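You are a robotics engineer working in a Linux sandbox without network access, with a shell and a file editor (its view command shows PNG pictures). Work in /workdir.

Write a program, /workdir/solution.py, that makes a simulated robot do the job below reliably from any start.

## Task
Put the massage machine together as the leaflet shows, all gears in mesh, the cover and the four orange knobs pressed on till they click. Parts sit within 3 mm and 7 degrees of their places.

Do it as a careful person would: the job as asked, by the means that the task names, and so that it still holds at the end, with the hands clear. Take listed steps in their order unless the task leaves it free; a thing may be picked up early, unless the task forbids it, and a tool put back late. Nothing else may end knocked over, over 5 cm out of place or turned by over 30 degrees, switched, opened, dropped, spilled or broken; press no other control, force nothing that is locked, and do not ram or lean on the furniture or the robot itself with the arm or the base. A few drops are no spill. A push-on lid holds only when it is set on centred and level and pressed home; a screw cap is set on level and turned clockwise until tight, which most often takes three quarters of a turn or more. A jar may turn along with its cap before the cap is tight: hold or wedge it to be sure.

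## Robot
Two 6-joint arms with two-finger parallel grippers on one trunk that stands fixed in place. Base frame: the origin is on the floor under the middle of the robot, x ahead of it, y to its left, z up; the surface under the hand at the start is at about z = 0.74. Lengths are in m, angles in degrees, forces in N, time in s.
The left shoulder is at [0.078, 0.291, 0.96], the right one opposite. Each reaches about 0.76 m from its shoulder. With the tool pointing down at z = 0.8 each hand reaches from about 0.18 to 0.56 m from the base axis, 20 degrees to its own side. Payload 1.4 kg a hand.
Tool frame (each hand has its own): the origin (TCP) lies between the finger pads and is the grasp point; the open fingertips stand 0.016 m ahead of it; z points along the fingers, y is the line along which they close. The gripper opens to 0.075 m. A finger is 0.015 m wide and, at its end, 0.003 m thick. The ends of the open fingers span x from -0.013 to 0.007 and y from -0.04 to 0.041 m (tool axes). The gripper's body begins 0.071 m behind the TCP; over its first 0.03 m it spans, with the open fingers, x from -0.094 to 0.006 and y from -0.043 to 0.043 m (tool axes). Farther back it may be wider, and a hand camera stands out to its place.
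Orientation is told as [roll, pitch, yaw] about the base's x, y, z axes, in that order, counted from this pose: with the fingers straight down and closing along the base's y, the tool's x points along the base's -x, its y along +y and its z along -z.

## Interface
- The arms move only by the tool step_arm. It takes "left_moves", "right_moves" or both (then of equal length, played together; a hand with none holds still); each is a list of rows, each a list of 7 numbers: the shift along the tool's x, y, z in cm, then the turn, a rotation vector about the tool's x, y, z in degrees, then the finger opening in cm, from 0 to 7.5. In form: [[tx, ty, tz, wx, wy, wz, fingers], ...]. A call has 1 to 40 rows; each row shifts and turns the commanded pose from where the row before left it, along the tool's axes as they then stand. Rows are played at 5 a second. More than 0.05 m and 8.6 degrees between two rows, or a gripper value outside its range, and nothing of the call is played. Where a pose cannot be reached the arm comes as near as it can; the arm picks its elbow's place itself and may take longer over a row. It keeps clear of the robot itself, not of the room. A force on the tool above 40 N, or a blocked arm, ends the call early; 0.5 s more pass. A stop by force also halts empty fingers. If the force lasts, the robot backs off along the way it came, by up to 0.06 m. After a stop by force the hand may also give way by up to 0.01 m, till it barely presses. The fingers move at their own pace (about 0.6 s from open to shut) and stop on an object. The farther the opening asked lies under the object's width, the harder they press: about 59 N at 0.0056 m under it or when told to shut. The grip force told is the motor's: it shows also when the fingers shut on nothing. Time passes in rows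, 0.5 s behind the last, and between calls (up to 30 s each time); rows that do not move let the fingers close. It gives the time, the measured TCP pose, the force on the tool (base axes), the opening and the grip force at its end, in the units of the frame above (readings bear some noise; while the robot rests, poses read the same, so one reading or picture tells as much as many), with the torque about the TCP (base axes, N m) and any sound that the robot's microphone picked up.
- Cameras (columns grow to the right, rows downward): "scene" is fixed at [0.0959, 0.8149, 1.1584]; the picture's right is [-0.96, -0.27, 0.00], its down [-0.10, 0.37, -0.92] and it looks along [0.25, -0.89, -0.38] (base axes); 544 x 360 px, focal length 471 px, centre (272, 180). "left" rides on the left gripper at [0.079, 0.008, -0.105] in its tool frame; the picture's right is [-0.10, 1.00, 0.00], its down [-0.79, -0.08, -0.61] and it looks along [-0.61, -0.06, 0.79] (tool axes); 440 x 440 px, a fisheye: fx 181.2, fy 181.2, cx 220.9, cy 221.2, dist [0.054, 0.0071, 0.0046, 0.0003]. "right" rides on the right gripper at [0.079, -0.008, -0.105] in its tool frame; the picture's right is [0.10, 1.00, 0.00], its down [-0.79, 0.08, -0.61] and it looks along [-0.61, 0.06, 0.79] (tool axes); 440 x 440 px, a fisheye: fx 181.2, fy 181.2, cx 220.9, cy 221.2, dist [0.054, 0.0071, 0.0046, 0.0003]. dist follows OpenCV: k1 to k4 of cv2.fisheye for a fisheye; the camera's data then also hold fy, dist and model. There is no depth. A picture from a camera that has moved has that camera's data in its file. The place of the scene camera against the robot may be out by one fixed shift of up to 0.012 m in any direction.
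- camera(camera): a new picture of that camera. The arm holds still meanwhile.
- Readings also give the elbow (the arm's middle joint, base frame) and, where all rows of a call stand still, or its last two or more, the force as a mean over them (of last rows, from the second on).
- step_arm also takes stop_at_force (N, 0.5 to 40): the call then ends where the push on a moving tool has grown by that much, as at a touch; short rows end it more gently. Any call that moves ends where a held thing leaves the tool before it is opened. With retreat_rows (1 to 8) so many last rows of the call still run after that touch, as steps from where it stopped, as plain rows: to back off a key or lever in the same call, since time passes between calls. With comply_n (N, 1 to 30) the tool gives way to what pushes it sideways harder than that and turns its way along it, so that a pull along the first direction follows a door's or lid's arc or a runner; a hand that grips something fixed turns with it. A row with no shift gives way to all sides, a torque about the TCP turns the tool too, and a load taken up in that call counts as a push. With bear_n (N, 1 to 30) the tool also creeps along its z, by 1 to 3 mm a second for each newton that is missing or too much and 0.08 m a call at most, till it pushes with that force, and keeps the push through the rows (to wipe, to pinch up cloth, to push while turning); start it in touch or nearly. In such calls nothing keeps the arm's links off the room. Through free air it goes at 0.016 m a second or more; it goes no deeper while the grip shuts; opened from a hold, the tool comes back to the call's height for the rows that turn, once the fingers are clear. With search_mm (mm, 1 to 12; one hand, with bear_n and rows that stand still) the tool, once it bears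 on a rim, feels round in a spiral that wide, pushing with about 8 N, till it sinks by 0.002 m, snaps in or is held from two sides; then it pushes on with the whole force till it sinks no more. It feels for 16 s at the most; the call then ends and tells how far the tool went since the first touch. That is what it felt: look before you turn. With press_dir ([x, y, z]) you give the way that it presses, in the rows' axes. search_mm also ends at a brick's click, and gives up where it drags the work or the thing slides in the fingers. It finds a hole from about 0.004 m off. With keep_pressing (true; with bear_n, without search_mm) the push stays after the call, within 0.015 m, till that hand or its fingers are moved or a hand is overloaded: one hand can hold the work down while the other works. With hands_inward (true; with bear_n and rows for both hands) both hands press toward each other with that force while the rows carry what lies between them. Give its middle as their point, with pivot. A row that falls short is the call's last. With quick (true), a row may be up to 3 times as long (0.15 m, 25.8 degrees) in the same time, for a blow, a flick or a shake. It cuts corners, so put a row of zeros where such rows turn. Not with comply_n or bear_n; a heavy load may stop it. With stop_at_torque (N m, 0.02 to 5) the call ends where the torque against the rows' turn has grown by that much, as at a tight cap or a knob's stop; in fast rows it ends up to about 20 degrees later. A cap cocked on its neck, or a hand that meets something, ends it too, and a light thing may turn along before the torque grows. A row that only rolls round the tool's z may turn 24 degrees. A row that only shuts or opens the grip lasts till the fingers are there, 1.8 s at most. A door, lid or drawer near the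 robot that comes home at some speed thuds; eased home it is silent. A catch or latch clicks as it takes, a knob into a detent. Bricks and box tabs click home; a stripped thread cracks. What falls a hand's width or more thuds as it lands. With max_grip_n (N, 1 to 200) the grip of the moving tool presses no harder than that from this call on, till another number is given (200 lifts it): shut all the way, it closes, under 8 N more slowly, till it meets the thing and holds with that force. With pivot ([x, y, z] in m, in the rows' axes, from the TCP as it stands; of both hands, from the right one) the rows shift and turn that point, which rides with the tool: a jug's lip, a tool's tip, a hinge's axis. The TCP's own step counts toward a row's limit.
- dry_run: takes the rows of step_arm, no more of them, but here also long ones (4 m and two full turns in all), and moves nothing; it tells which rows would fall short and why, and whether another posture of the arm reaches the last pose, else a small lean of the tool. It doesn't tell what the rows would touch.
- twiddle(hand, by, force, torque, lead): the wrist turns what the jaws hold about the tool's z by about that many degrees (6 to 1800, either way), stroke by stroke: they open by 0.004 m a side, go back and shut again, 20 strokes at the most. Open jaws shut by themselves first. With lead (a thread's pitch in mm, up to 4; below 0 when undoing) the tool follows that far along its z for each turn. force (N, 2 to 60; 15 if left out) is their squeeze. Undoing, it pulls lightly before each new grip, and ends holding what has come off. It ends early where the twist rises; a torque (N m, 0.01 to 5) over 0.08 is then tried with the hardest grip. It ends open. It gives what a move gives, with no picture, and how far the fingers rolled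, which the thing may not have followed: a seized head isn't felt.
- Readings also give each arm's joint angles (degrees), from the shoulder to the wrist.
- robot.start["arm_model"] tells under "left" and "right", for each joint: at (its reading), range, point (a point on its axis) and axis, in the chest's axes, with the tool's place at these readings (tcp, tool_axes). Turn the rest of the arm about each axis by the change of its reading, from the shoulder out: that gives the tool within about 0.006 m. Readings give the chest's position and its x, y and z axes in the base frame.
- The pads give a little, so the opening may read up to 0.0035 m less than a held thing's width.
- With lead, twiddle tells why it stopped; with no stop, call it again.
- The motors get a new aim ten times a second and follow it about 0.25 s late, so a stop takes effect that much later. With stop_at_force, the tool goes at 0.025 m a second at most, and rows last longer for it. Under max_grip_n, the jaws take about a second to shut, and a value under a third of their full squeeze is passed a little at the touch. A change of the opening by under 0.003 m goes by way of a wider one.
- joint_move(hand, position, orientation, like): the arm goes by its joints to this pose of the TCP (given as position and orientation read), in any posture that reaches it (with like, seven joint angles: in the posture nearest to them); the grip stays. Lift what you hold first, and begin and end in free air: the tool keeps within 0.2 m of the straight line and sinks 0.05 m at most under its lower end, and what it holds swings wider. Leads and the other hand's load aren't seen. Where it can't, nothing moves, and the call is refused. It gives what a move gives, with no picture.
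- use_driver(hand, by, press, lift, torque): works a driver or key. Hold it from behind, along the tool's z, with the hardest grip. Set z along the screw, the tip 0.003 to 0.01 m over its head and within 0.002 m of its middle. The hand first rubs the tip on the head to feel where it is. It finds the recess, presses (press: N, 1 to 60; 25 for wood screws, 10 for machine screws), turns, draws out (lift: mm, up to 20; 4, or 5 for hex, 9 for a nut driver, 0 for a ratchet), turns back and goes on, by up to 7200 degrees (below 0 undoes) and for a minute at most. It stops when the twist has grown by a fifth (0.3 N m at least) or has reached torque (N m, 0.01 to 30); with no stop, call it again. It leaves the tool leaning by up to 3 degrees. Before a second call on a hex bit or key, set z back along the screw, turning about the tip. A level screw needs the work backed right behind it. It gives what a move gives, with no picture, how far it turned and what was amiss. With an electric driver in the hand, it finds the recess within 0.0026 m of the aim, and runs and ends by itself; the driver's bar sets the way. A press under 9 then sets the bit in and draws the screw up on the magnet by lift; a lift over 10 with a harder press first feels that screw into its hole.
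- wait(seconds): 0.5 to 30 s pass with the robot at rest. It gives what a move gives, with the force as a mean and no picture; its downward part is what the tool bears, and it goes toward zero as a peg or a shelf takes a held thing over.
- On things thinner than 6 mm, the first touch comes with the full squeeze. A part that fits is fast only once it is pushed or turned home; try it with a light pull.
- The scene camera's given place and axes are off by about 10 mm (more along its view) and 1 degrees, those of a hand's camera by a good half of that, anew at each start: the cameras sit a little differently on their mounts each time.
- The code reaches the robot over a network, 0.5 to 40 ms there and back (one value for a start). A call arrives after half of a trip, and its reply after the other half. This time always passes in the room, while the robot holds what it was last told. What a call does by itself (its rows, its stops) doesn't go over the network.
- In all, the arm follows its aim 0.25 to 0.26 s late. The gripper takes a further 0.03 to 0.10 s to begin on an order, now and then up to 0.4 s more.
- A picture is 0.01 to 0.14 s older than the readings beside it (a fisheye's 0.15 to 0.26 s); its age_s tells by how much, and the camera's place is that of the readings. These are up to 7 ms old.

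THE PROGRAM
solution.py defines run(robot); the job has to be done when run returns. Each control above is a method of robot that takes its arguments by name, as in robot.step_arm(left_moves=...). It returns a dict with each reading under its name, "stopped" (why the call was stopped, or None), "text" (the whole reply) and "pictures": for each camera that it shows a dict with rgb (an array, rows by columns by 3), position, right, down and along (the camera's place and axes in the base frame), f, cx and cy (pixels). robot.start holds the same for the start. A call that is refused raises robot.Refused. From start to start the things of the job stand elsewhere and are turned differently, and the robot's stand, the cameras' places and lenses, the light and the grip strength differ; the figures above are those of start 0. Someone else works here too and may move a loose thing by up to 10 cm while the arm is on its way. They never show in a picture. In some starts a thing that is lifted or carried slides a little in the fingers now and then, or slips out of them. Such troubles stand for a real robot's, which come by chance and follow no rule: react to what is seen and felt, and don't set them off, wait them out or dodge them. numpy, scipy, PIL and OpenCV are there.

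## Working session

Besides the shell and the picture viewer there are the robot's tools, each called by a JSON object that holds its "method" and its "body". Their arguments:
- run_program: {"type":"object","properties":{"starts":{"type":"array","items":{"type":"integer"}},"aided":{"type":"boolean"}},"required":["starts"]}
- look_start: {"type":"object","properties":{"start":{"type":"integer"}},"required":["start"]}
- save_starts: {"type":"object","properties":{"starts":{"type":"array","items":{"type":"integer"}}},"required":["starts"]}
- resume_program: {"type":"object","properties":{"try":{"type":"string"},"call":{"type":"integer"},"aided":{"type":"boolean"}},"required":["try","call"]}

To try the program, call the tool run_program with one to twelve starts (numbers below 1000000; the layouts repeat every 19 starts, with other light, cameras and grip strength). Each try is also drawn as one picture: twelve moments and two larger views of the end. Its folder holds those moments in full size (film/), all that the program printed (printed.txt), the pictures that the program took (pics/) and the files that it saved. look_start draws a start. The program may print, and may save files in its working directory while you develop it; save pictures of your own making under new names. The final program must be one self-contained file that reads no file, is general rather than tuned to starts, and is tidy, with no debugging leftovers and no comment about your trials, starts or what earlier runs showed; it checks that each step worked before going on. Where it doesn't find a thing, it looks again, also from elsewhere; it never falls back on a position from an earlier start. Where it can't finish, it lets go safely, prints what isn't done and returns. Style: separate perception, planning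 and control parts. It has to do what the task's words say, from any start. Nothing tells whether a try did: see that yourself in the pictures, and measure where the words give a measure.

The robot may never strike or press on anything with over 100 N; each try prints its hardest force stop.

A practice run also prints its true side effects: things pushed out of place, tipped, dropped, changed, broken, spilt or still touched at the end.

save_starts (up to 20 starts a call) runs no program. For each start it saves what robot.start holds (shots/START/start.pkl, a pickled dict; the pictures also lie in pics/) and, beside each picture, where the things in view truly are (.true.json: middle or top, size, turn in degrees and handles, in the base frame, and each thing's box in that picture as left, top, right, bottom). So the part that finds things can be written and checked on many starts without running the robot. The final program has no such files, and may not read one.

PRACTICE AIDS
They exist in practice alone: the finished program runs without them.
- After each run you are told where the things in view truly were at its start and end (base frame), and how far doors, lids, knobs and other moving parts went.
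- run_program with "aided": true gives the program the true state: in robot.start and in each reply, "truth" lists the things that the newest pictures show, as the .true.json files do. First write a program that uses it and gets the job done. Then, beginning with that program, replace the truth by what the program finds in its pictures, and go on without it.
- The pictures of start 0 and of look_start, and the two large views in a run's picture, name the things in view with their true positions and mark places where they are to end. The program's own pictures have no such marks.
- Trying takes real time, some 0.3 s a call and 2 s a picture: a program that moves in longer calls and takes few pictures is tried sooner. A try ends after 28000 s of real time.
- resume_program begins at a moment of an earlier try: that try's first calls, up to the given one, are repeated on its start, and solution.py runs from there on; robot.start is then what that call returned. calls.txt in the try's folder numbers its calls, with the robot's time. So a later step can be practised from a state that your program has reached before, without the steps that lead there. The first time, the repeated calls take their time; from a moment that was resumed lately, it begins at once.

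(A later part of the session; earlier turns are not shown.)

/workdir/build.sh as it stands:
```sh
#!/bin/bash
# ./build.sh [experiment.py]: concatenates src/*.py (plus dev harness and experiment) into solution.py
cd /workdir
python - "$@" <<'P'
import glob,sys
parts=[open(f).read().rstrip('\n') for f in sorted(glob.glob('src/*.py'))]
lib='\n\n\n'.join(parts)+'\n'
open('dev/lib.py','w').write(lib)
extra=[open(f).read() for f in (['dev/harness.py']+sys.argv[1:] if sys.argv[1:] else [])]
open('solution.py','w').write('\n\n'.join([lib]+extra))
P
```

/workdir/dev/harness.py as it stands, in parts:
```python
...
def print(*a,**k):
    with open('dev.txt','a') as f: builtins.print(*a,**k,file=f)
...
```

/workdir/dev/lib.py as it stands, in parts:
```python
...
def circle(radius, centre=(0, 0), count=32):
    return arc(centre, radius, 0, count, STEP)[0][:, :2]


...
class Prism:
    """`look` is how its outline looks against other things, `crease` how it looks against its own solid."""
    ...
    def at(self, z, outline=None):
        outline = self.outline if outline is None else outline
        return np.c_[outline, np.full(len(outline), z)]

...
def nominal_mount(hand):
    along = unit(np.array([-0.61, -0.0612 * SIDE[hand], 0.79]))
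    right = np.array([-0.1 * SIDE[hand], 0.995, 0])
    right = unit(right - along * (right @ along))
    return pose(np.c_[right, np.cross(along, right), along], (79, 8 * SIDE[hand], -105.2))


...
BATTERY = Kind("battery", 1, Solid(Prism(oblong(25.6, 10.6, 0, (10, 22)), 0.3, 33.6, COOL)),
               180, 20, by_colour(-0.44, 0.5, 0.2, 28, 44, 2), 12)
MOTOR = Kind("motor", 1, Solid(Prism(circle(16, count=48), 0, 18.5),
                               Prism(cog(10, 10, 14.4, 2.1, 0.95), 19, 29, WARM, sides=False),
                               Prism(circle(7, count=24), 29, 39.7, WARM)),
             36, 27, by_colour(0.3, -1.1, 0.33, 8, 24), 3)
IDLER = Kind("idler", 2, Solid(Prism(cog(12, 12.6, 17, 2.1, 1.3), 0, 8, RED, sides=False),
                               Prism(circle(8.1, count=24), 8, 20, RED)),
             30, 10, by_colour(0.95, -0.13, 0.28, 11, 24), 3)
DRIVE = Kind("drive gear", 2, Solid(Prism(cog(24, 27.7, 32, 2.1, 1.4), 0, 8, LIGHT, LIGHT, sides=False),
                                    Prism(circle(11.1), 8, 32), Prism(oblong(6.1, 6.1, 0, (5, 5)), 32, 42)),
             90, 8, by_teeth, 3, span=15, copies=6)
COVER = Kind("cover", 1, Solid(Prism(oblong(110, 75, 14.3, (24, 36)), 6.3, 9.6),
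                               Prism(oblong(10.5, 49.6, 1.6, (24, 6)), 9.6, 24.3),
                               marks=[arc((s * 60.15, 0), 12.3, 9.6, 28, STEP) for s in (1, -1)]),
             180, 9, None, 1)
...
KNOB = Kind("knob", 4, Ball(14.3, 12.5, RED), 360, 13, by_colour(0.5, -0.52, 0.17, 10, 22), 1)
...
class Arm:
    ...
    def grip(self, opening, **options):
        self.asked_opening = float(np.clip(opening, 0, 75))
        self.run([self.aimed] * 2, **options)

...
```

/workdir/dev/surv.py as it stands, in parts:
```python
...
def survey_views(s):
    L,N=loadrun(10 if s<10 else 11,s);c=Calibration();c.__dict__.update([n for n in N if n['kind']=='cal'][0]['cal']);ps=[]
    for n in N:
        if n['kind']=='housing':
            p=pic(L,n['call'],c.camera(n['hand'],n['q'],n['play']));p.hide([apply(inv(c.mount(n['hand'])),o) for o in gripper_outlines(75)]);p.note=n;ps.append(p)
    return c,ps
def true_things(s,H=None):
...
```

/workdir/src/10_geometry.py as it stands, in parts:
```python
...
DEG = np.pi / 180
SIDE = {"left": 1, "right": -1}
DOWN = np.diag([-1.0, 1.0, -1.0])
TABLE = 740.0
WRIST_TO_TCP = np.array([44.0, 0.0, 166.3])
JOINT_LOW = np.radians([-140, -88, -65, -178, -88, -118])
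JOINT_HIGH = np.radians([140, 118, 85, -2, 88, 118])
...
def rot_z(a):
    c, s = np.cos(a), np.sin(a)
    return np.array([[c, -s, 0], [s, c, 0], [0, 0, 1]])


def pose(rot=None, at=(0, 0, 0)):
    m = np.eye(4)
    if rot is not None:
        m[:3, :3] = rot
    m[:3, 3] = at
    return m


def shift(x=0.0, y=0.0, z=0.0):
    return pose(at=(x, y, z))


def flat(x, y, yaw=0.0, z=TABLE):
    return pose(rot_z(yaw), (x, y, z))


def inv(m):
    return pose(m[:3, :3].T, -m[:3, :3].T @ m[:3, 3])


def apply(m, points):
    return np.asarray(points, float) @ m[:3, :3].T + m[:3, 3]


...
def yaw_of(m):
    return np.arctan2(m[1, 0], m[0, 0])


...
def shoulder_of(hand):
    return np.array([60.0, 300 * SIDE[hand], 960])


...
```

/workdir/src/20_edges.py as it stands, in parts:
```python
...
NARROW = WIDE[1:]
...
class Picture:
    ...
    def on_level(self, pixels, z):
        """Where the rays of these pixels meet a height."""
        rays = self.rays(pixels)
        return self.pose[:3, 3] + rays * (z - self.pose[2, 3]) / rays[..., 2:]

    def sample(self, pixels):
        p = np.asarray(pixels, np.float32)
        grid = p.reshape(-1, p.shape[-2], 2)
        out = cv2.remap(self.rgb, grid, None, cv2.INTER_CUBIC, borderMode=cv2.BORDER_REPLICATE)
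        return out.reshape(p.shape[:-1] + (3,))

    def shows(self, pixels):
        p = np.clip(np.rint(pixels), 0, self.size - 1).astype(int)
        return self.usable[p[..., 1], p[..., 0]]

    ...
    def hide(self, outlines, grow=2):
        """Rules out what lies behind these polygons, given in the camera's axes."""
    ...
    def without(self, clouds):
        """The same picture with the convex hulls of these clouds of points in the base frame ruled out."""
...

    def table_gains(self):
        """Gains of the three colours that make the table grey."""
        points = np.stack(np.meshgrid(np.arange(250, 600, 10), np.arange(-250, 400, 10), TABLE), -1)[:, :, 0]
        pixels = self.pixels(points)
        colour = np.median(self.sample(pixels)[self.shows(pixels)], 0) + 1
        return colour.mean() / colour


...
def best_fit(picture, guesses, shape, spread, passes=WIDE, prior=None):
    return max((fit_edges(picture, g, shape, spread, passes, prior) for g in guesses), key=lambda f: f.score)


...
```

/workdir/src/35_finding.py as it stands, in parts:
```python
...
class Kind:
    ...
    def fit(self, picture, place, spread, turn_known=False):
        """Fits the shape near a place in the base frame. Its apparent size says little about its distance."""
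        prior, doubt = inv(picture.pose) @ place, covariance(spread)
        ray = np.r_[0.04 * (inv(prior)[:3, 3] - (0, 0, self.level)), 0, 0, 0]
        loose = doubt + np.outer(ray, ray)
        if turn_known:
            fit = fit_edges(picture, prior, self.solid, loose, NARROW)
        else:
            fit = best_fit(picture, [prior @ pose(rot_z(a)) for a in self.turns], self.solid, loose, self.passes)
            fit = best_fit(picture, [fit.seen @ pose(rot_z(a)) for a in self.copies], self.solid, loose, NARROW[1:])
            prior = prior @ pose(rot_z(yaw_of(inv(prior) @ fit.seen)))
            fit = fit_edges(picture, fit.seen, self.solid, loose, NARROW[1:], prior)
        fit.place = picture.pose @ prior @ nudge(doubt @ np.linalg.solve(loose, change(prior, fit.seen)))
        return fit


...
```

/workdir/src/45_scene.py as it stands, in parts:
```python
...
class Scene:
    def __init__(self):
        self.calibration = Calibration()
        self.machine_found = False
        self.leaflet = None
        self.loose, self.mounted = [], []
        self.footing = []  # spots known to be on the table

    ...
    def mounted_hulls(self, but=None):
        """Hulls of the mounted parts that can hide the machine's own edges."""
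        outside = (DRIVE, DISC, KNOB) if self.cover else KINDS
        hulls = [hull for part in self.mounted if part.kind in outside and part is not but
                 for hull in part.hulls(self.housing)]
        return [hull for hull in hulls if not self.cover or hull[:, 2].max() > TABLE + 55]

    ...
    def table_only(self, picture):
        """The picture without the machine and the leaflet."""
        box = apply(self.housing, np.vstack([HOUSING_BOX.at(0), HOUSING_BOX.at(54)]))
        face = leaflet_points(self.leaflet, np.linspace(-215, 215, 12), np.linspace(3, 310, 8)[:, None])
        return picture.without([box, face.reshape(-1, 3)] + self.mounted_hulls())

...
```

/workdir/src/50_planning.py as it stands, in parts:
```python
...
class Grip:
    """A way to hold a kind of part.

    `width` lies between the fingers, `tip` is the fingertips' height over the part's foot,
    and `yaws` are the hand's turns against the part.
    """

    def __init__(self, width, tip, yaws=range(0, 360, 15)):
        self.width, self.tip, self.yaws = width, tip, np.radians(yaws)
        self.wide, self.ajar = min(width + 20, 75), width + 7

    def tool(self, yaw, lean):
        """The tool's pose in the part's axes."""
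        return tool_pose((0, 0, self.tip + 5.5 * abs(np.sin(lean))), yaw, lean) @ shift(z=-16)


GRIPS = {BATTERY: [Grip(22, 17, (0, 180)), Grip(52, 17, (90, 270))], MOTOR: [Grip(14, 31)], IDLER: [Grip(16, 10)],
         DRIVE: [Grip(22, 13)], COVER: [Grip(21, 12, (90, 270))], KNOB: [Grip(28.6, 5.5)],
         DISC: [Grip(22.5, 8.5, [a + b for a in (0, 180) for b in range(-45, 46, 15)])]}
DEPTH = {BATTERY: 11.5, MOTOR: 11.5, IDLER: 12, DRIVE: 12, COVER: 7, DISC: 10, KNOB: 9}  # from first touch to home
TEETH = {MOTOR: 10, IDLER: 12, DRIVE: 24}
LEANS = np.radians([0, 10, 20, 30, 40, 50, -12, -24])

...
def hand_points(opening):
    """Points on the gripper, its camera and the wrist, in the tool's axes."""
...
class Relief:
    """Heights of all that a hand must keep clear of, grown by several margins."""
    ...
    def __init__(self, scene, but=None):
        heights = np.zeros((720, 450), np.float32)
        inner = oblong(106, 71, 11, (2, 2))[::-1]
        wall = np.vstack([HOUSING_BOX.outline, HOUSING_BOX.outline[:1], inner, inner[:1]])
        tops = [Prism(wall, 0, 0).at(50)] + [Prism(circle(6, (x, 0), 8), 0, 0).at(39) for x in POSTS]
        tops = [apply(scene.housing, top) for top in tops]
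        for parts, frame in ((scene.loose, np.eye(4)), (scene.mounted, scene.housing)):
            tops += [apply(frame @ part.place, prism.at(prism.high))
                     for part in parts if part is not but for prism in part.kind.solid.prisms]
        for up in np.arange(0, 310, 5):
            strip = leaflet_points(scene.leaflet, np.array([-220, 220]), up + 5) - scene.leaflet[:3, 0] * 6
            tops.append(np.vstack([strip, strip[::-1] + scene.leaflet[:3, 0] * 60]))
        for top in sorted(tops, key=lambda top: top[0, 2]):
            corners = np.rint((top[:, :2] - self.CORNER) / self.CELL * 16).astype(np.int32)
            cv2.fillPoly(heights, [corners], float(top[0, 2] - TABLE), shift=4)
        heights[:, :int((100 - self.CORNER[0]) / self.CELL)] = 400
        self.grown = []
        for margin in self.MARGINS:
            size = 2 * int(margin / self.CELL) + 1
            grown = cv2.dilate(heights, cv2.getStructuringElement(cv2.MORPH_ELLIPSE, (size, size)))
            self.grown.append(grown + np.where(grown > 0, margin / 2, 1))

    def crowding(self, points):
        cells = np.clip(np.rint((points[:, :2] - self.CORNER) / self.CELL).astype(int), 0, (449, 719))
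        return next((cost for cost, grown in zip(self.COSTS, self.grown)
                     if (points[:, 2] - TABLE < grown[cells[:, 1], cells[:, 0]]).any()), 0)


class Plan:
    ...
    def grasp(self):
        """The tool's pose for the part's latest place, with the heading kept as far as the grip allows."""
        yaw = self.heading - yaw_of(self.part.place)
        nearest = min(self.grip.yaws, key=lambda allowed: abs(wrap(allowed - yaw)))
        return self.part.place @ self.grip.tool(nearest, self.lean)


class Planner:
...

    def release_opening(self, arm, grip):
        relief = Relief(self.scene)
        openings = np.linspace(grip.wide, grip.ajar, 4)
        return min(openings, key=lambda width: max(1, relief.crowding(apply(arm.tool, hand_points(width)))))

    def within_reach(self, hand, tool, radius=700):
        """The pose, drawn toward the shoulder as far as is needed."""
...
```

View /workdir/tmp/a.png

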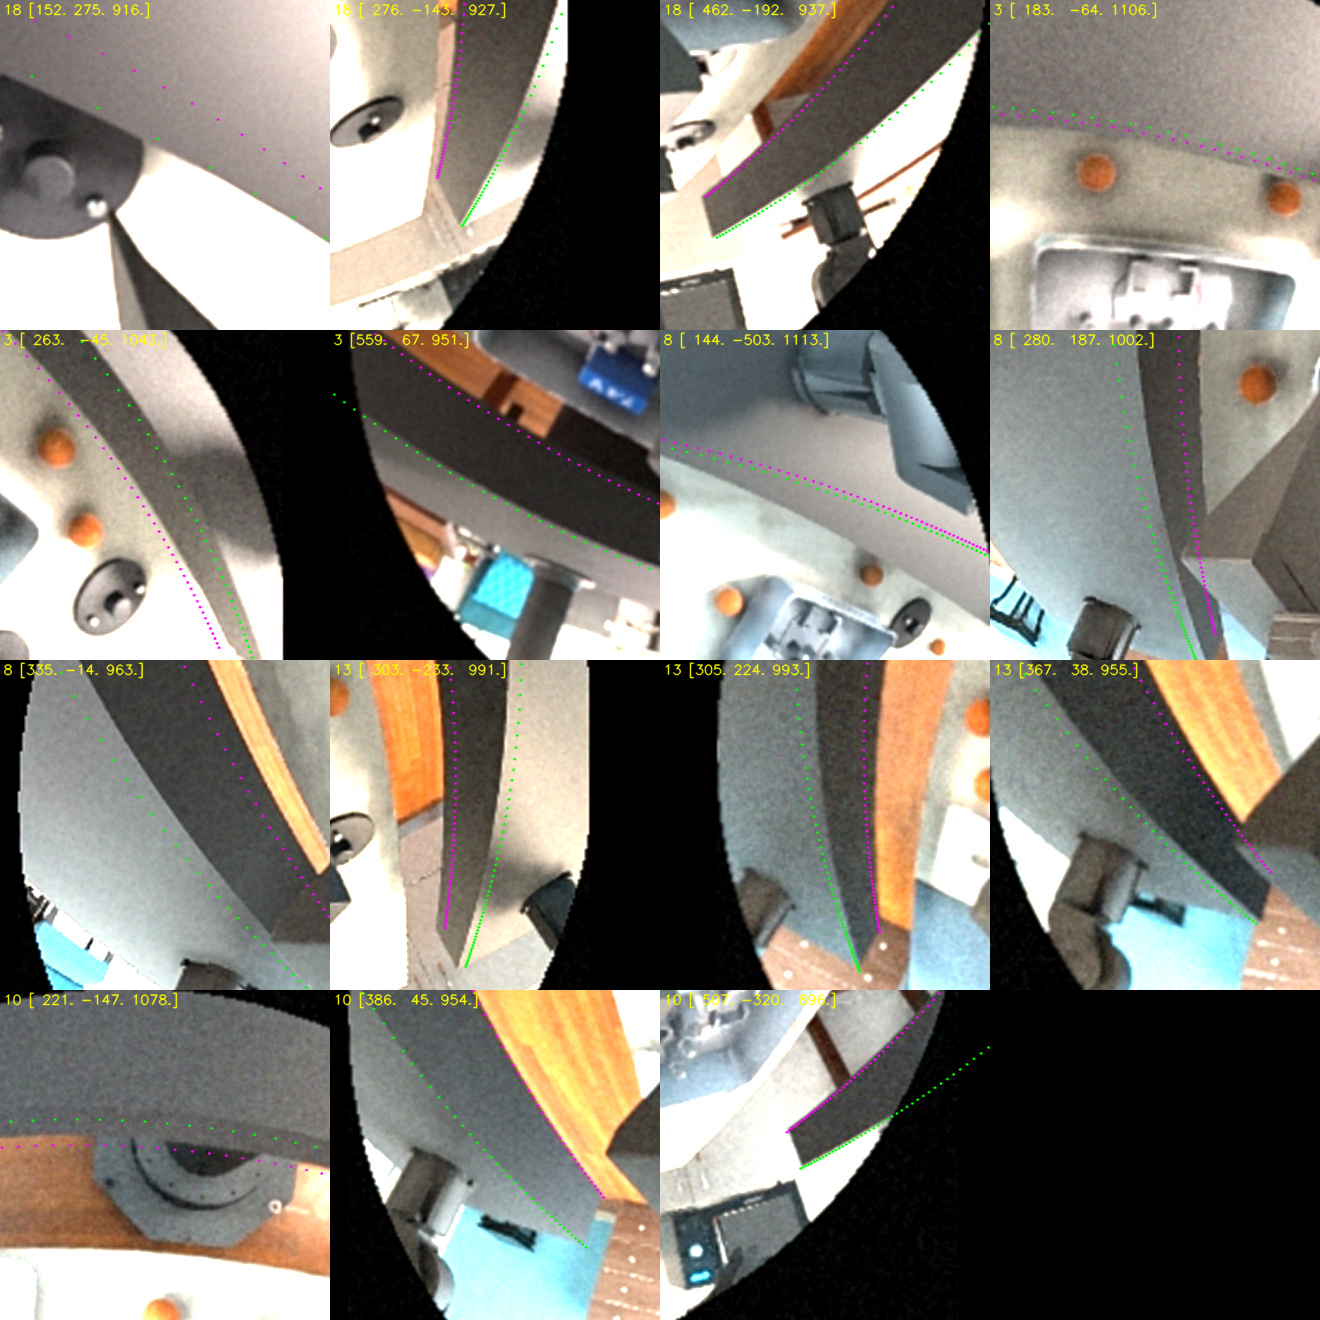

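```bash
cd /workdir; cat tmp/l.py | head -20; cat tmp/p2.py; cat dev/surv.py; python tmp/l.py | cut -c1-330
```

```text
import json,glob,pickle
for s in range(19):
    th={}
    for c in ['scene','left','right']:
        d=json.load(open(f'shots/{s}/pics/000_{c}.true.json'))
        for t in d['things']:
            th[(t['name'],tuple(t['centre']))]=t
    st=pickle.load(open(f'shots/{s}/start.pkl','rb'))
    print('start',s,st['left_position'],st['right_position'],st['pictures']['scene']['position'],st['chest position'])
    print('   '+'; '.join(f"{k[0].split()[-1] if 'gear' not in k[0] else k[0].replace(' gear','').replace('gear ','')} {k[1][0]:.3f},{k[1][1]:.3f},{t['yaw']:.0f}"+(f" z{t['foot_top_z'][0]} {t['size']}" if 'housing' in k[0] else '') +(' TILT' if t['tilt']>1 and 'leaf' not in k[0] else '') for k,t in sorted(th.items())))
import sys;sys.path.insert(0,'dev')
from surv import *
import time
K=dict(battery=BATTERY,motor=MOTOR,idler=IDLER,drive=DRIVE,cover=COVER,disc=DISC,knob=KNOB)
for s in map(int,sys.argv[1:]):
    t0=time.time();c,ps=survey_views(s);T=true_things(s);sc=Scene();H=[m for k,m in T if k=='housing'][0];sc.calibration.set_housing(H)
    sc.leaflet=H@inv(c.housing)@find_leaflet(ps);sc.loose=[Part(K[k],m) for k,m in T if k in K];sc.footing=[p.place[:2,3] for p in sc.loose];pl=Planner(sc);o=[]
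    for step in leaflet_steps():
        todo=list(step)
        while todo:
            seat=todo.pop(0);parts=[p for p in sc.loose if p.kind is seat.kind]
            if not parts: continue
            P=sorted([q for p in parts for q in pl.to_seat(p,seat)[:1]],key=lambda q:q.cost);part=P[0].part if P else parts[0]
            R=pl.ranked(part,seat)
            o.append(seat.kind.name[:3]+(f"{R[0].hand[0].upper()}{R[0].lean/DEG:.0f}{'w' if R[0].grip.width>50 else ''}:{R[0].cost:.1f}{'*' if R[0].stops else ''}" if R else ' NONE'))
            sc.loose.remove(part);part.place=seat.goal();seat.part=part;sc.mounted.append(part)
    print(s,*o,round(time.time()-t0))
from view import *
import json
def survey_views(s):
    L,N=loadrun(10 if s<10 else 11,s);c=Calibration();c.__dict__.update([n for n in N if n['kind']=='cal'][0]['cal']);ps=[]
    for n in N:
        if n['kind']=='housing':
            p=pic(L,n['call'],c.camera(n['hand'],n['q'],n['play']));p.hide([apply(inv(c.mount(n['hand'])),o) for o in gripper_outlines(75)]);p.note=n;ps.append(p)
    return c,ps
def true_things(s,H=None):
    th={}
    for c in('scene','left','right'):
        for t in json.load(open(f'/workdir/shots/{s}/pics/000_{c}.true.json'))['things']: th[(t['name'],tuple(t['centre']))]=t
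    out=[(next((w for w in 'housing motor battery idler drive disc knob cover leaflet'.split() if w in t['name']),t['name']),flat(t['centre'][0]*1e3,t['centre'][1]*1e3,np.radians(t['yaw']))) for t in th.values()]
    if H is not None:
        A=H@inv([m for k,m in out if k=='housing'][0]);out=[(k,A@m) for k,m in out]
    return out
start 0 [0.3011, 0.1499, 0.9638] [0.3229, -0.0893, 0.9643] [0.0959 0.8149 1.1584] [0.0001, 0.0001, 0.9601]
   pack 0.498,-0.191,132; drive 0.439,0.347,-103; drive 0.517,0.023,-70; motor 0.522,-0.121,42; idler 0.561,0.234,-72; idler 0.688,-0.163,-63; disc 0.294,0.310,76; disc 0.424,0.213,-93; cover 0.303,-0.236,100; housing 0.361,0.040,-90 z0.74 [0.22, 0.15, 0.05]; leaflet 0.710,0.090,-92; knob 0.216,-0.078,108; knob 0.233,0.223,96; k
start 1 [0.3359, 0.2074, 0.9645] [0.2543, -0.0964, 1.0076] [ 0.2189 -0.8064  1.0926] [0.0, -0.0001, 0.9601]
   pack 0.603,-0.156,-115; drive 0.587,-0.024,-91; drive 0.588,0.143,-94; motor 0.435,0.348,-136; idler 0.575,0.360,-84; idler 0.654,-0.265,-45; disc 0.405,0.221,-99; disc 0.519,0.254,-87; cover 0.432,-0.221,166; housing 0.455,0.020,-90 z0.74 [0.22, 0.15, 0.05]; knob 0.309,0.043,154; knob 0.324,0.098,-166; knob 0.331,-0.050,100;
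start 2 [0.3487, 0.1862, 0.9637] [0.3166, -0.1043, 0.9644] [0.2385 0.7353 1.1512] [-0.0, -0.0001, 0.96]
   pack 0.586,-0.286,-75; drive 0.604,0.203,-63; drive 0.638,-0.111,67; motor 0.588,0.016,-130; idler 0.473,0.248,174; idler 0.656,-0.302,-56; disc 0.364,0.248,99; disc 0.488,0.125,-90; cover 0.423,-0.374,5; housing 0.464,-0.048,-90 z0.74 [0.22, 0.15, 0.05]; knob 0.328,0.031,-59; knob 0.331,-0.086,-91; knob 0.413,0.113,-169; kno
start 3 [0.2932, 0.169, 1.017] [0.2641, -0.064, 1.0007] [-0.0294 -0.258   2.0311] [-0.0001, -0.0, 0.9598]
   pack 0.544,-0.244,-5; drive 0.458,-0.144,-114; drive 0.463,0.127,-75; motor 0.435,0.051,-83; idler 0.445,-0.233,-77; idler 0.474,0.216,-73; disc 0.225,0.304,-17; disc 0.352,0.252,-90; cover 0.267,-0.185,4; housing 0.312,0.049,-88 z0.74 [0.22, 0.15, 0.05]; leaflet 0.642,0.023,-84; knob 0.179,0.140,106; knob 0.188,-0.021,20; kn
start 4 [0.3293, 0.221, 0.9632] [0.3153, -0.1073, 0.9643] [0.0996 0.7908 1.1597] [-0.0, -0.0002, 0.9599]
   pack 0.632,-0.214,-175; drive 0.535,0.332,-59; drive 0.550,0.007,110; motor 0.568,-0.154,102; idler 0.410,0.362,154; idler 0.549,-0.100,-175; disc 0.330,0.215,-87; disc 0.445,0.218,-90; cover 0.384,-0.227,83; housing 0.409,0.040,-89 z0.74 [0.22, 0.15, 0.05]; leaflet 0.720,0.049,-93; knob 0.274,0.110,75; knob 0.282,0.036,95; k
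start 5 [0.316, 0.24, 0.9637] [0.2678, -0.0603, 0.9635] [ 0.0684 -0.7596  1.27  ] [0.0001, -0.0003, 0.9602]
   pack 0.552,-0.145,-63; drive 0.457,-0.121,1; drive 0.490,0.115,-37; motor 0.556,0.249,15; idler 0.492,0.287,-76; idler 0.511,-0.235,-158; disc 0.264,0.220,-90; disc 0.395,0.309,100; cover 0.350,-0.289,-2; housing 0.345,0.038,-89 z0.74 [0.22, 0.15, 0.05]; knob 0.220,0.142,160; knob 0.231,0.079,-49; knob 0.262,0.302,-34; knob 0
start 6 [0.3493, 0.1836, 0.9642] [0.2518, -0.1034, 1.0176] [ 0.1577 -0.823   1.1343] [-0.0, -0.0001, 0.9599]
   pack 0.647,-0.002,-110; drive 0.600,-0.080,-90; drive 0.631,0.133,-99; motor 0.584,0.042,-81; idler 0.548,0.138,16; idler 0.607,-0.247,-40; disc 0.378,0.179,-93; disc 0.530,0.233,8; cover 0.434,-0.290,-20; housing 0.461,-0.010,-90 z0.74 [0.22, 0.15, 0.05]; knob 0.324,-0.108,-160; knob 0.345,0.018,-24; knob 0.393,0.257,-176; k
start 7 [0.2968, 0.4078, 0.9609] [0.3239, -0.2269, 1.0092] [ 0.1614 -0.9879  1.122 ] [-0.0, 0.0, 0.96]
   pack 0.611,-0.067,3; drive 0.614,0.015,0; drive 0.719,-0.430,-105; motor 0.631,0.106,128; idler 0.492,0.171,-112; idler 0.595,-0.143,126; disc 0.372,0.089,-68; disc 0.488,0.025,-90; cover 0.474,-0.443,171; housing 0.453,-0.203,-88 z0.74 [0.22, 0.15, 0.05]; knob 0.313,-0.175,87; knob 0.320,-0.119,-129; knob 0.330,-0.002,56; kn
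start 8 [0.2666, 0.0483, 1.0069] [0.2351, -0.4933, 1.0054] [0.0212 0.7172 1.1557] [0.0001, 0.0, 0.9601]
   pack 0.503,-0.251,111; drive 0.458,0.115,-32; drive 0.466,-0.174,-91; motor 0.472,-0.017,-95; plug 0.409,-0.724,1 TILT; idler 0.443,0.209,-81; idler 0.506,-0.322,123; disc 0.227,0.135,-102; disc 0.338,0.125,-90; cover 0.348,-0.371,73; housing 0.311,-0.060,-90 z0.74 [0.22, 0.15, 0.05]; leaflet 0.639,0.045,-95; knob 0.190,-0.02
start 9 [0.296, 0.4035, 0.9624] [0.2958, -0.2613, 1.023] [ 0.2746 -0.9138  1.1827] [-0.0, 0.0002, 0.9601]
   pack 0.694,-0.258,179; drive 0.653,0.149,-177; drive 0.662,-0.116,-20; motor 0.363,0.058,20; idler 0.446,0.069,137; idler 0.708,-0.386,59; disc 0.418,0.210,115; disc 0.657,0.010,-82; cover 0.511,-0.377,-14; housing 0.508,-0.111,-88 z0.74 [0.22, 0.15, 0.05]; knob 0.368,-0.076,85; knob 0.377,-0.140,106; knob 0.381,-0.205,81; kn
start 10 [0.3383, 0.2094, 0.9641] [0.303, -0.1415, 0.9646] [ 0.3242 -0.7929  1.2265] [0.0001, -0.0001, 0.96]
   pack 0.541,-0.241,-22; drive 0.591,0.273,75; drive 0.596,-0.086,-72; motor 0.553,0.002,-104; idler 0.434,0.274,170; idler 0.490,-0.171,59; disc 0.312,0.213,-172; disc 0.431,0.179,-94; cover 0.347,-0.296,174; housing 0.411,-0.010,-90 z0.74 [0.22, 0.15, 0.05]; knob 0.281,-0.118,74; knob 0.292,-0.043,85; knob 0.296,0.060,34; kno
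start 11 [0.3145, 0.1095, 0.9644] [0.349, -0.1854, 0.9645] [-0.0144  1.0422  1.2623] [-0.0, 0.0, 0.9601]
   pack 0.723,-0.332,137; drive 0.615,0.108,-29; drive 0.635,-0.114,-78; motor 0.588,-0.023,-39; idler 0.590,0.192,-105; idler 0.619,-0.300,-91; disc 0.370,0.125,-90; disc 0.479,0.175,-101; cover 0.460,-0.278,9; housing 0.454,-0.046,-90 z0.74 [0.22, 0.15, 0.05]; knob 0.317,-0.058,122; knob 0.330,0.018,69; knob 0.335,-0.130,145; 
start 12 [0.3021, 0.1414, 0.9644] [0.2603, -0.0841, 0.9922] [-0.0671 -0.6808  1.2084] [-0.0001, 0.0, 0.9602]
   pack 0.495,-0.130,-163; drive 0.488,0.292,-159; drive 0.644,-0.268,-59; motor 0.553,0.021,173; idler 0.491,-0.198,143; idler 0.550,0.106,120; disc 0.251,0.182,-92; disc 0.382,0.176,-95; cover 0.347,-0.289,92; housing 0.367,-0.024,-94 z0.74 [0.22, 0.15, 0.05]; leaflet 0.697,0.015,-91; knob 0.222,-0.021,101; knob 0.224,-0.178,3
start 13 [0.3206, 0.1047, 0.9656] [0.3376, -0.2036, 0.9638] [0.0395 0.7395 1.2621] [-0.0001, 0.0001, 0.96]
   pack 0.494,-0.338,-88; drive 0.508,-0.163,-35; drive 0.509,0.093,-95; motor 0.545,0.192,43; idler 0.498,-0.071,83; idler 0.595,-0.289,113; disc 0.257,0.177,-89; disc 0.420,0.329,179; cover 0.324,-0.217,-2; housing 0.361,-0.010,-90 z0.74 [0.22, 0.15, 0.05]; leaflet 0.697,0.056,-89; knob 0.226,-0.018,-35; knob 0.248,-0.086,96; 
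start 14 [0.2998, 0.1475, 1.0199] [0.3232, -0.0936, 0.9647] [-0.0491  0.8868  1.1211] [0.0001, -0.0001, 0.96]
   pack 0.574,-0.128,83; drive 0.564,-0.019,174; drive 0.578,0.201,-91; motor 0.518,0.092,-108; idler 0.585,0.072,-58; idler 0.629,-0.219,-59; disc 0.407,0.439,173; disc 0.484,0.303,-178; cover 0.370,-0.147,-3; housing 0.405,0.078,-90 z0.74 [0.22, 0.15, 0.05]; knob 0.276,0.028,103; knob 0.277,0.204,-166; knob 0.280,0.113,117; kn
start 15 [0.3056, 0.1294, 0.9977] [0.2821, -0.1793, 1.0116] [0.0077 0.644  1.2006] [0.0001, 0.0, 0.9601]
   pack 0.580,-0.231,-159; drive 0.594,-0.141,-89; drive 0.636,0.246,-31; motor 0.591,-0.043,170; idler 0.519,0.119,52; idler 0.654,-0.216,161; disc 0.355,0.207,82; disc 0.485,0.243,-52; cover 0.415,-0.318,101; housing 0.461,-0.060,-90 z0.74 [0.22, 0.15, 0.05]; knob 0.320,0.095,-126; knob 0.329,-0.091,88; knob 0.339,0.000,105; k
start 16 [0.299, 0.1476, 1.0245] [0.2852, -0.4303, 0.9967] [0.0934 0.8086 1.0602] [-0.0001, -0.0001, 0.9601]
   pack 0.541,-0.297,-73; plug 0.593,-0.626,1 TILT; drive 0.560,-0.045,42; drive 0.702,-0.226,-135; motor 0.536,0.139,176; plug 0.509,-0.624,1 TILT; idler 0.494,0.375,-165; idler 0.607,-0.179,37; disc 0.320,0.280,32; disc 0.441,0.261,-94; cover 0.384,-0.173,-2; housing 0.411,0.040,-90 z0.74 [0.22, 0.15, 0.05]; knob 0.276,0.076,-
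start 17 [0.3222, 0.1001, 0.9643] [0.2886, -0.1672, 1.0199] [ 0.3454 -1.2406  1.123 ] [-0.0001, -0.0001, 0.96]
   pack 0.638,-0.268,-31; drive 0.614,-0.108,-90; drive 0.620,-0.014,122; motor 0.614,0.069,-159; idler 0.550,0.148,29; idler 0.621,-0.399,-90; disc 0.380,0.092,163; disc 0.443,0.213,3; cover 0.440,-0.336,6; housing 0.468,-0.119,-89 z0.74 [0.22, 0.15, 0.05]; knob 0.325,-0.144,86; knob 0.328,-0.089,74; knob 0.341,-0.010,-43; knob
start 18 [0.2854, 0.1761, 1.0139] [0.3214, -0.098, 0.9652] [ 0.0743 -0.8186  1.1879] [-0.0, 0.0, 0.9601]
   pack 0.489,-0.242,-84; drive 0.458,-0.114,-68; drive 0.460,0.139,100; motor 0.486,-0.006,-153; idler 0.467,0.267,-20; idler 0.477,-0.310,46; disc 0.221,0.312,76; disc 0.271,0.135,72; cover 0.298,-0.328,-5; housing 0.314,-0.068,93 z0.74 [0.22, 0.15, 0.05]; leaflet 0.652,-0.034,-87; knob 0.174,-0.057,94; knob 0.183,-0.191,-65; 
```

```bash
cd /workdir
python - <<'E'
import re
def sub(f,a,b,n=1):
    s=open(f).read(); assert s.count(a)>=1,(f,a); open(f,'w').write(s.replace(a,b,n))
sub('src/10_geometry.py','TABLE = 740.0\n','TABLE = 740.0\nPLATFORM = (800.0, 860.0)  # heights of the slab that carries the arms\n')
sub('src/20_edges.py','''    def table_gains(self):''','''    def without_platform(self, front):
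        """The same picture with all ruled out that the robot's platform may hide."""
        pixels = np.stack(np.meshgrid(*[np.arange(2, self.size, 5)] * 2), -1)
        clear = np.all([apply(inv(front), self.on_level(pixels, z))[..., 0] > 2 for z in PLATFORM], 0)
        other = copy.copy(self)
        other.usable = self.usable & (cv2.resize(clear.astype(np.uint8), self.usable.shape) > 0)
        return other

    def table_gains(self):''')
sub('src/35_finding.py','''            fit = best_fit(picture, [fit.seen @ pose(rot_z(a)) for a in self.copies], self.solid, loose, NARROW[1:])
''','''            nearby = [fit.seen @ shift(*at) for at in ((0, 0), *circle(9, count=6))]
            fit = best_fit(picture, nearby, self.solid, loose, self.passes)
            fit = best_fit(picture, [fit.seen @ pose(rot_z(a)) for a in self.copies], self.solid, loose, NARROW[1:])
''')
open('src/35_finding.py','a').write('''

def find_platform(pictures):
    """Pose of the front of the robot's platform, from its outline against what lies below."""
    def contrast(x, yaw):
        front, total = flat(x, 0, yaw, 0), 0
        for picture in pictures:
            z = PLATFORM[int(picture.pose[0, 3] < x)]
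            points = apply(front, [[(side, y, z) for y in range(-400, 401, 10)] for side in (-1.5, 1.5)])
            pixels = picture.pixels(points)
            grey = np.log(np.maximum(picture.sample(pixels), 0).mean(-1) + 15)
            total += (np.clip(grey[1] - grey[0], -0.3, 0.3) * picture.shows(pixels).all(0)).sum()
        return total, x, yaw

    _, x, yaw = max(contrast(x, yaw) for x in np.arange(140, 186, 1.5) for yaw in np.radians(np.arange(-2, 2.1, 0.5)))
    return flat(x, 0, yaw, 0)
''')
E
./build.sh dev/none.py; cat > tmp/t6.py <<'E'
import sys;sys.path.insert(0,'/workdir/dev')
from surv import *
import time
for s in range(19):
    c,ps=survey_views(s);T=true_things(s);H=[m for k,m in T if k=='housing'][0];t=time.time()
    P=find_platform(ps);Q=H@inv(c.housing)@P
    print(s,P[0,3],round(yaw_of(P)/DEG,1),'true frame',round(Q[0,3],1),round(yaw_of(Q)/DEG,1),round(time.time()-t,1))
E
python tmp/t6.py
```

```text
0 159.5 -0.5 true frame 163.6 0.2 0.4
1 164.0 1.0 true frame 162.5 0.1 0.4
2 161.0 -0.5 true frame 162.7 -0.1 0.4
3 164.0 2.0 true frame 162.7 -1.5 0.4
4 173.0 1.0 true frame 163.5 0.6 0.4
5 164.0 0.5 true frame 162.3 0.4 0.4
6 161.0 -1.0 true frame 162.5 0.1 0.4
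7 164.0 0.0 true frame 164.5 -0.0 0.4
8 170.0 -1.5 true frame 163.0 0.1 0.4
9 167.0 0.0 true frame 163.4 -0.2 0.4
10 159.5 0.5 true frame 163.5 0.2 0.4
11 158.0 -1.0 true frame 162.3 -0.2 0.4
12 150.5 -1.0 true frame 162.4 0.4 0.4
13 171.5 -1.5 true frame 162.7 0.1 0.4
14 162.5 0.0 true frame 164.9 -0.1 0.4
15 161.0 -1.0 true frame 162.1 0.4 0.4
16 155.0 -0.5 true frame 161.8 -0.3 0.4
17 158.0 0.5 true frame 163.3 -0.2 0.4
18 168.5 0.0 true frame 161.9 0.5 0.4
```

```bash
cd /workdir; python - <<'E'
def sub(f,a,b,n=1):
    s=open(f).read(); assert s.count(a)>=1,(f,a); open(f,'w').write(s.replace(a,b,n))
f='src/50_planning.py'
sub(f,'''    `width` lies between the fingers, `tip` is the fingertips' height over the part's foot,
    and `yaws` are the hand's turns against the part.
    """

    def __init__(self, width, tip, yaws=range(0, 360, 15)):
        self.width, self.tip, self.yaws = width, tip, np.radians(yaws)
        self.wide, self.ajar = min(width + 20, 75), width + 7
''','''    `width` lies between the fingers, which come down wider by `spare`; `tip` is the fingertips' height
    over the part's foot, and `yaws` are the hand's turns against the part.
    """

    def __init__(self, width, tip, yaws=range(0, 360, 15), spare=20):
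        self.width, self.tip, self.yaws = width, tip, np.radians(yaws)
        self.wide, self.ajar = width + spare, width + 7
''')
sub(f,'''GRIPS = {BATTERY: [Grip(22, 17, (0, 180)), Grip(52, 17, (90, 270))], MOTOR: [Grip(14, 31)], IDLER: [Grip(16, 10)],
         DRIVE: [Grip(22, 13)], COVER: [Grip(21, 12, (90, 270))], KNOB: [Grip(28.6, 5.5)],
''','''GRIPS = {BATTERY: [Grip(22, 17, (0, 180)), Grip(52, 17, (90, 270))], MOTOR: [Grip(14, 30.5, spare=9.5)],
         IDLER: [Grip(16, 9.5, spare=9.5)], DRIVE: [Grip(22, 13)], COVER: [Grip(21, 12, (90, 270))],
         KNOB: [Grip(28.6, 5.5)],
''')
sub(f,'-12, -24])','-8, -16, -24])')
sub(f,'''        heights[:, :int((100 - self.CORNER[0]) / self.CELL)] = 400
        self.grown = []
''','''        heights[:, 0] = 400
        self.to_platform, self.grown = inv(scene.platform), []
''')
sub(f,'''        for up in np.arange(0, 310, 5):''','''        tops += [Prism(circle(62, shoulder_of(hand)[:2]), 0, 0).at(TABLE + 400) for hand in SIDE]
        for up in np.arange(0, 310, 5):''')
sub(f,'''        return next((cost for cost, grown in zip(self.COSTS, self.grown)
                     if (points[:, 2] - TABLE < grown[cells[:, 1], cells[:, 0]]).any()), 0)
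''','''        ahead, _, z = apply(self.to_platform, points).T
        gap = np.hypot(np.maximum(ahead, 0), z - np.clip(z, *PLATFORM)).min()
        return next((cost for margin, cost, grown in zip(self.MARGINS, self.COSTS, self.grown)
                     if gap < margin or (z - TABLE < grown[cells[:, 1], cells[:, 0]]).any()), 0)
''')
sub(f,'''    def release_opening(self, arm, grip):''','''    def viewpoint(self, plan):
        """A pose over the part from which the camera sees it past the platform."""
        tool = shift(z=plan.part.kind.solid.height + 22) @ plan.grasp()
        eye = apply(inv(self.scene.platform) @ tool, nominal_mount(plan.hand)[:3, 3])
        tool = self.within_reach(plan.hand, shift(x=max(0, 10 - eye[0])) @ tool)
        relief, points = Relief(self.scene), hand_points(plan.grip.wide)
        rise = next((z for z in range(0, 80, 10) if relief.crowding(apply(shift(z=z) @ tool, points)) < 1), 0)
        return self.within_reach(plan.hand, shift(z=rise) @ tool)

    def release_opening(self, arm, grip):''')
f='src/45_scene.py'
sub(f,'        self.leaflet = None\n','        self.leaflet = self.platform = None\n')
sub(f,'return picture.without([box, face.reshape(-1, 3)] + self.mounted_hulls())','return picture.without([box, face.reshape(-1, 3)] + self.mounted_hulls()).without_platform(self.platform)')
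sub(f,'"""The picture without the machine and the leaflet."""','"""The picture without the machine, the leaflet and the platform."""')
sub('tmp/p2.py','sc.loose=[Part','sc.platform=flat(163,0,0,0);sc.loose=[Part')
E
./build.sh dev/none.py; export OMP_NUM_THREADS=1 OPENBLAS_NUM_THREADS=1; (python tmp/p2.py 3 8 12 0 11 1 2 4 6 > tmp/o1 & python tmp/p2.py 18 5 13 7 9 10 14 15 16 17 > tmp/o2; wait; cat tmp/o1 tmp/o2)
```

```text
3 batR0w:0.3 motL0:0.0 idlL0:1.0 idlR10:1.3 driL0:0.3 driR0:0.3 covR0:0.0 disL0:1.0 disL-8:2.5 knoL0:0.3 knoL-16:2.3 kno NONE kno NONE 15
8 batR0w:0.6 motR0:0.2 idlL0:1.0 idlR0:1.0 driL0:0.3 driR0:1.0 covR0:0.0 disL0:1.0 disR0:1.4 knoL0:0.6 knoR0:0.6 knoR-16:2.8 kno NONE 12
12 batR0w:0.6 motL30:3.0 idlR0:1.0 idlL20:2.2 driL0:0.3 driR30:3.7* covR0:0.0 disL0:1.0 disL10:1.6 knoL0:0.3 knoL0:0.3 knoL10:0.9 knoR10:0.9 15
0 batR0w:0.0 motR10:0.3 idlL0:1.0 idlR50:4.1* driL0:0.3 driL20:2.2 covR0:0.4 disL0:1.0 disL0:1.0 knoL10:0.9 knoR10:0.6 knoL10:0.9 knoR20:2.5 11
11 bat NONE motR30:3.2 idlL20:2.2 idlR20:2.9 driL30:3.7 driR30:4.6 covR10:0.3 disL10:1.3 disR20:2.2 knoL10:0.6 knoR10:1.1 knoR0:1.3 knoR30:3.0 12
1 batR30w:3.7 motL10:0.3 idlL20:2.2 idlR30:3.7 driL20:1.5 driR30:3.7 covR20:1.2 disL0:1.1 disL20:2.2 knoL0:0.3 knoL10:0.6 knoR10:0.9 knoL20:6.3 11
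2 batR20w:1.5 motL30:3.6 idlL20:2.2 idlR30:3.7 driL20:2.2 driR40:3.7* covR10:0.3 disL10:1.4 disL30:3.7 knoL10:0.6 knoR10:1.2 knoR10:0.6 knoR20:1.8 13
4 batR30:3.3* motR20:1.5 idlL0:1.0 idlR20:2.2 driL0:1.0 driL30:3.7 covR10:0.3 disL0:1.0 disL10:1.3 knoL0:0.3 knoL0:0.3 knoL10:0.6 knoL10:1.2 12
6 batL50w:6.7* motL30:3.0 idlL10:2.0 idlR20:2.2 driL30:3.0 driR30:3.5 covR10:0.3 disL0:1.1 disL20:2.9 knoL0:0.5 knoL10:0.6 knoR0:1.7 knoR30:3.0 11
18 batR10w:1.3 motL0:1.5 idlL0:1.0 idlR0:1.0 driR0:0.3 driL0:0.3 covR0:0.0 disR10:1.3 disL0:1.6 knoR0:0.5 knoL10:0.6 knoR-8:2.9 knoL-8:4.5 14
5 batR10w:2.0 motL0:0.2 idlL0:1.0 idlR0:1.0 driL0:1.0 driR0:1.0 covR0:0.0 disL0:1.0 disL0:1.0 knoL0:0.3 knoL0:0.3 knoL0:1.3 knoR20:7.0 13
13 batR0w:0.0 motL0:0.0 idlR0:1.0 idlR20:2.2 driL10:0.6 driR0:1.0 covR0:0.0 disL0:1.0 disL0:1.3 knoL0:0.3 knoL0:0.3 knoL10:0.9 knoR20:4.5 11
7 batR30:3.8* motL40:2.7* idlR20:2.7 idlL0:3.0* driL40:4.8* driR50:5.1* covR0:0.0 disR0:1.0 disR20:2.2 knoR0:0.3 knoR0:0.3 knoR10:0.6 knoR0:0.5 28
9 batR40:3.0* motR20:1.5 idlR20:2.2 idlR40:7.5* driL40:4.2* driR40:6.3* covR10:0.3 disL30:3.7 disL50:4.7* knoR20:1.5 knoR0:1.5 knoR10:0.6 knoL20:3.1* 39
10 batR0w:0.4 motL30:3.0 idlL0:1.0 idlR0:1.0 driL20:1.5 driR30:3.0 covR10:0.3 disL0:1.0 disL20:2.2 knoL0:0.3 knoL0:0.5 knoR0:1.3 knoL20:1.7 10
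14 batR20w:1.5 motL10:0.3 idlL30:3.7 idlR30:3.7 driL20:1.5 driL30:3.1 covR20:1.2 disL0:1.0 disL0:1.0 knoL0:0.3 knoL0:0.3 knoR10:0.6 knoR10:0.9 10
15 batR0w:1.1 motR30:3.0 idlL20:2.2 idlR30:3.9 driR20:2.2 driL30:3.7 covR10:0.3 disL10:2.0 disL30:3.7 knoL10:0.7 knoR10:0.7 knoR10:0.9 knoR20:1.8 10
16 batR10w:0.6 motL10:0.3 idlL0:1.0 idlR20:3.1 driR20:2.8 driR50:4.1* covR10:0.3 disL0:1.0 disL0:1.3 knoL0:0.3 knoL0:0.6 knoL10:0.9 knoR10:0.9 18
17 batR30:4.2* motL40:3.3* idlL30:3.7 idlR30:3.7 driR30:3.0 driL40:5.9* covR10:0.3 disR10:1.3 disL0:3.0* knoR10:0.6 knoR0:0.3 knoR10:0.6 knoR30:3.0 36
```

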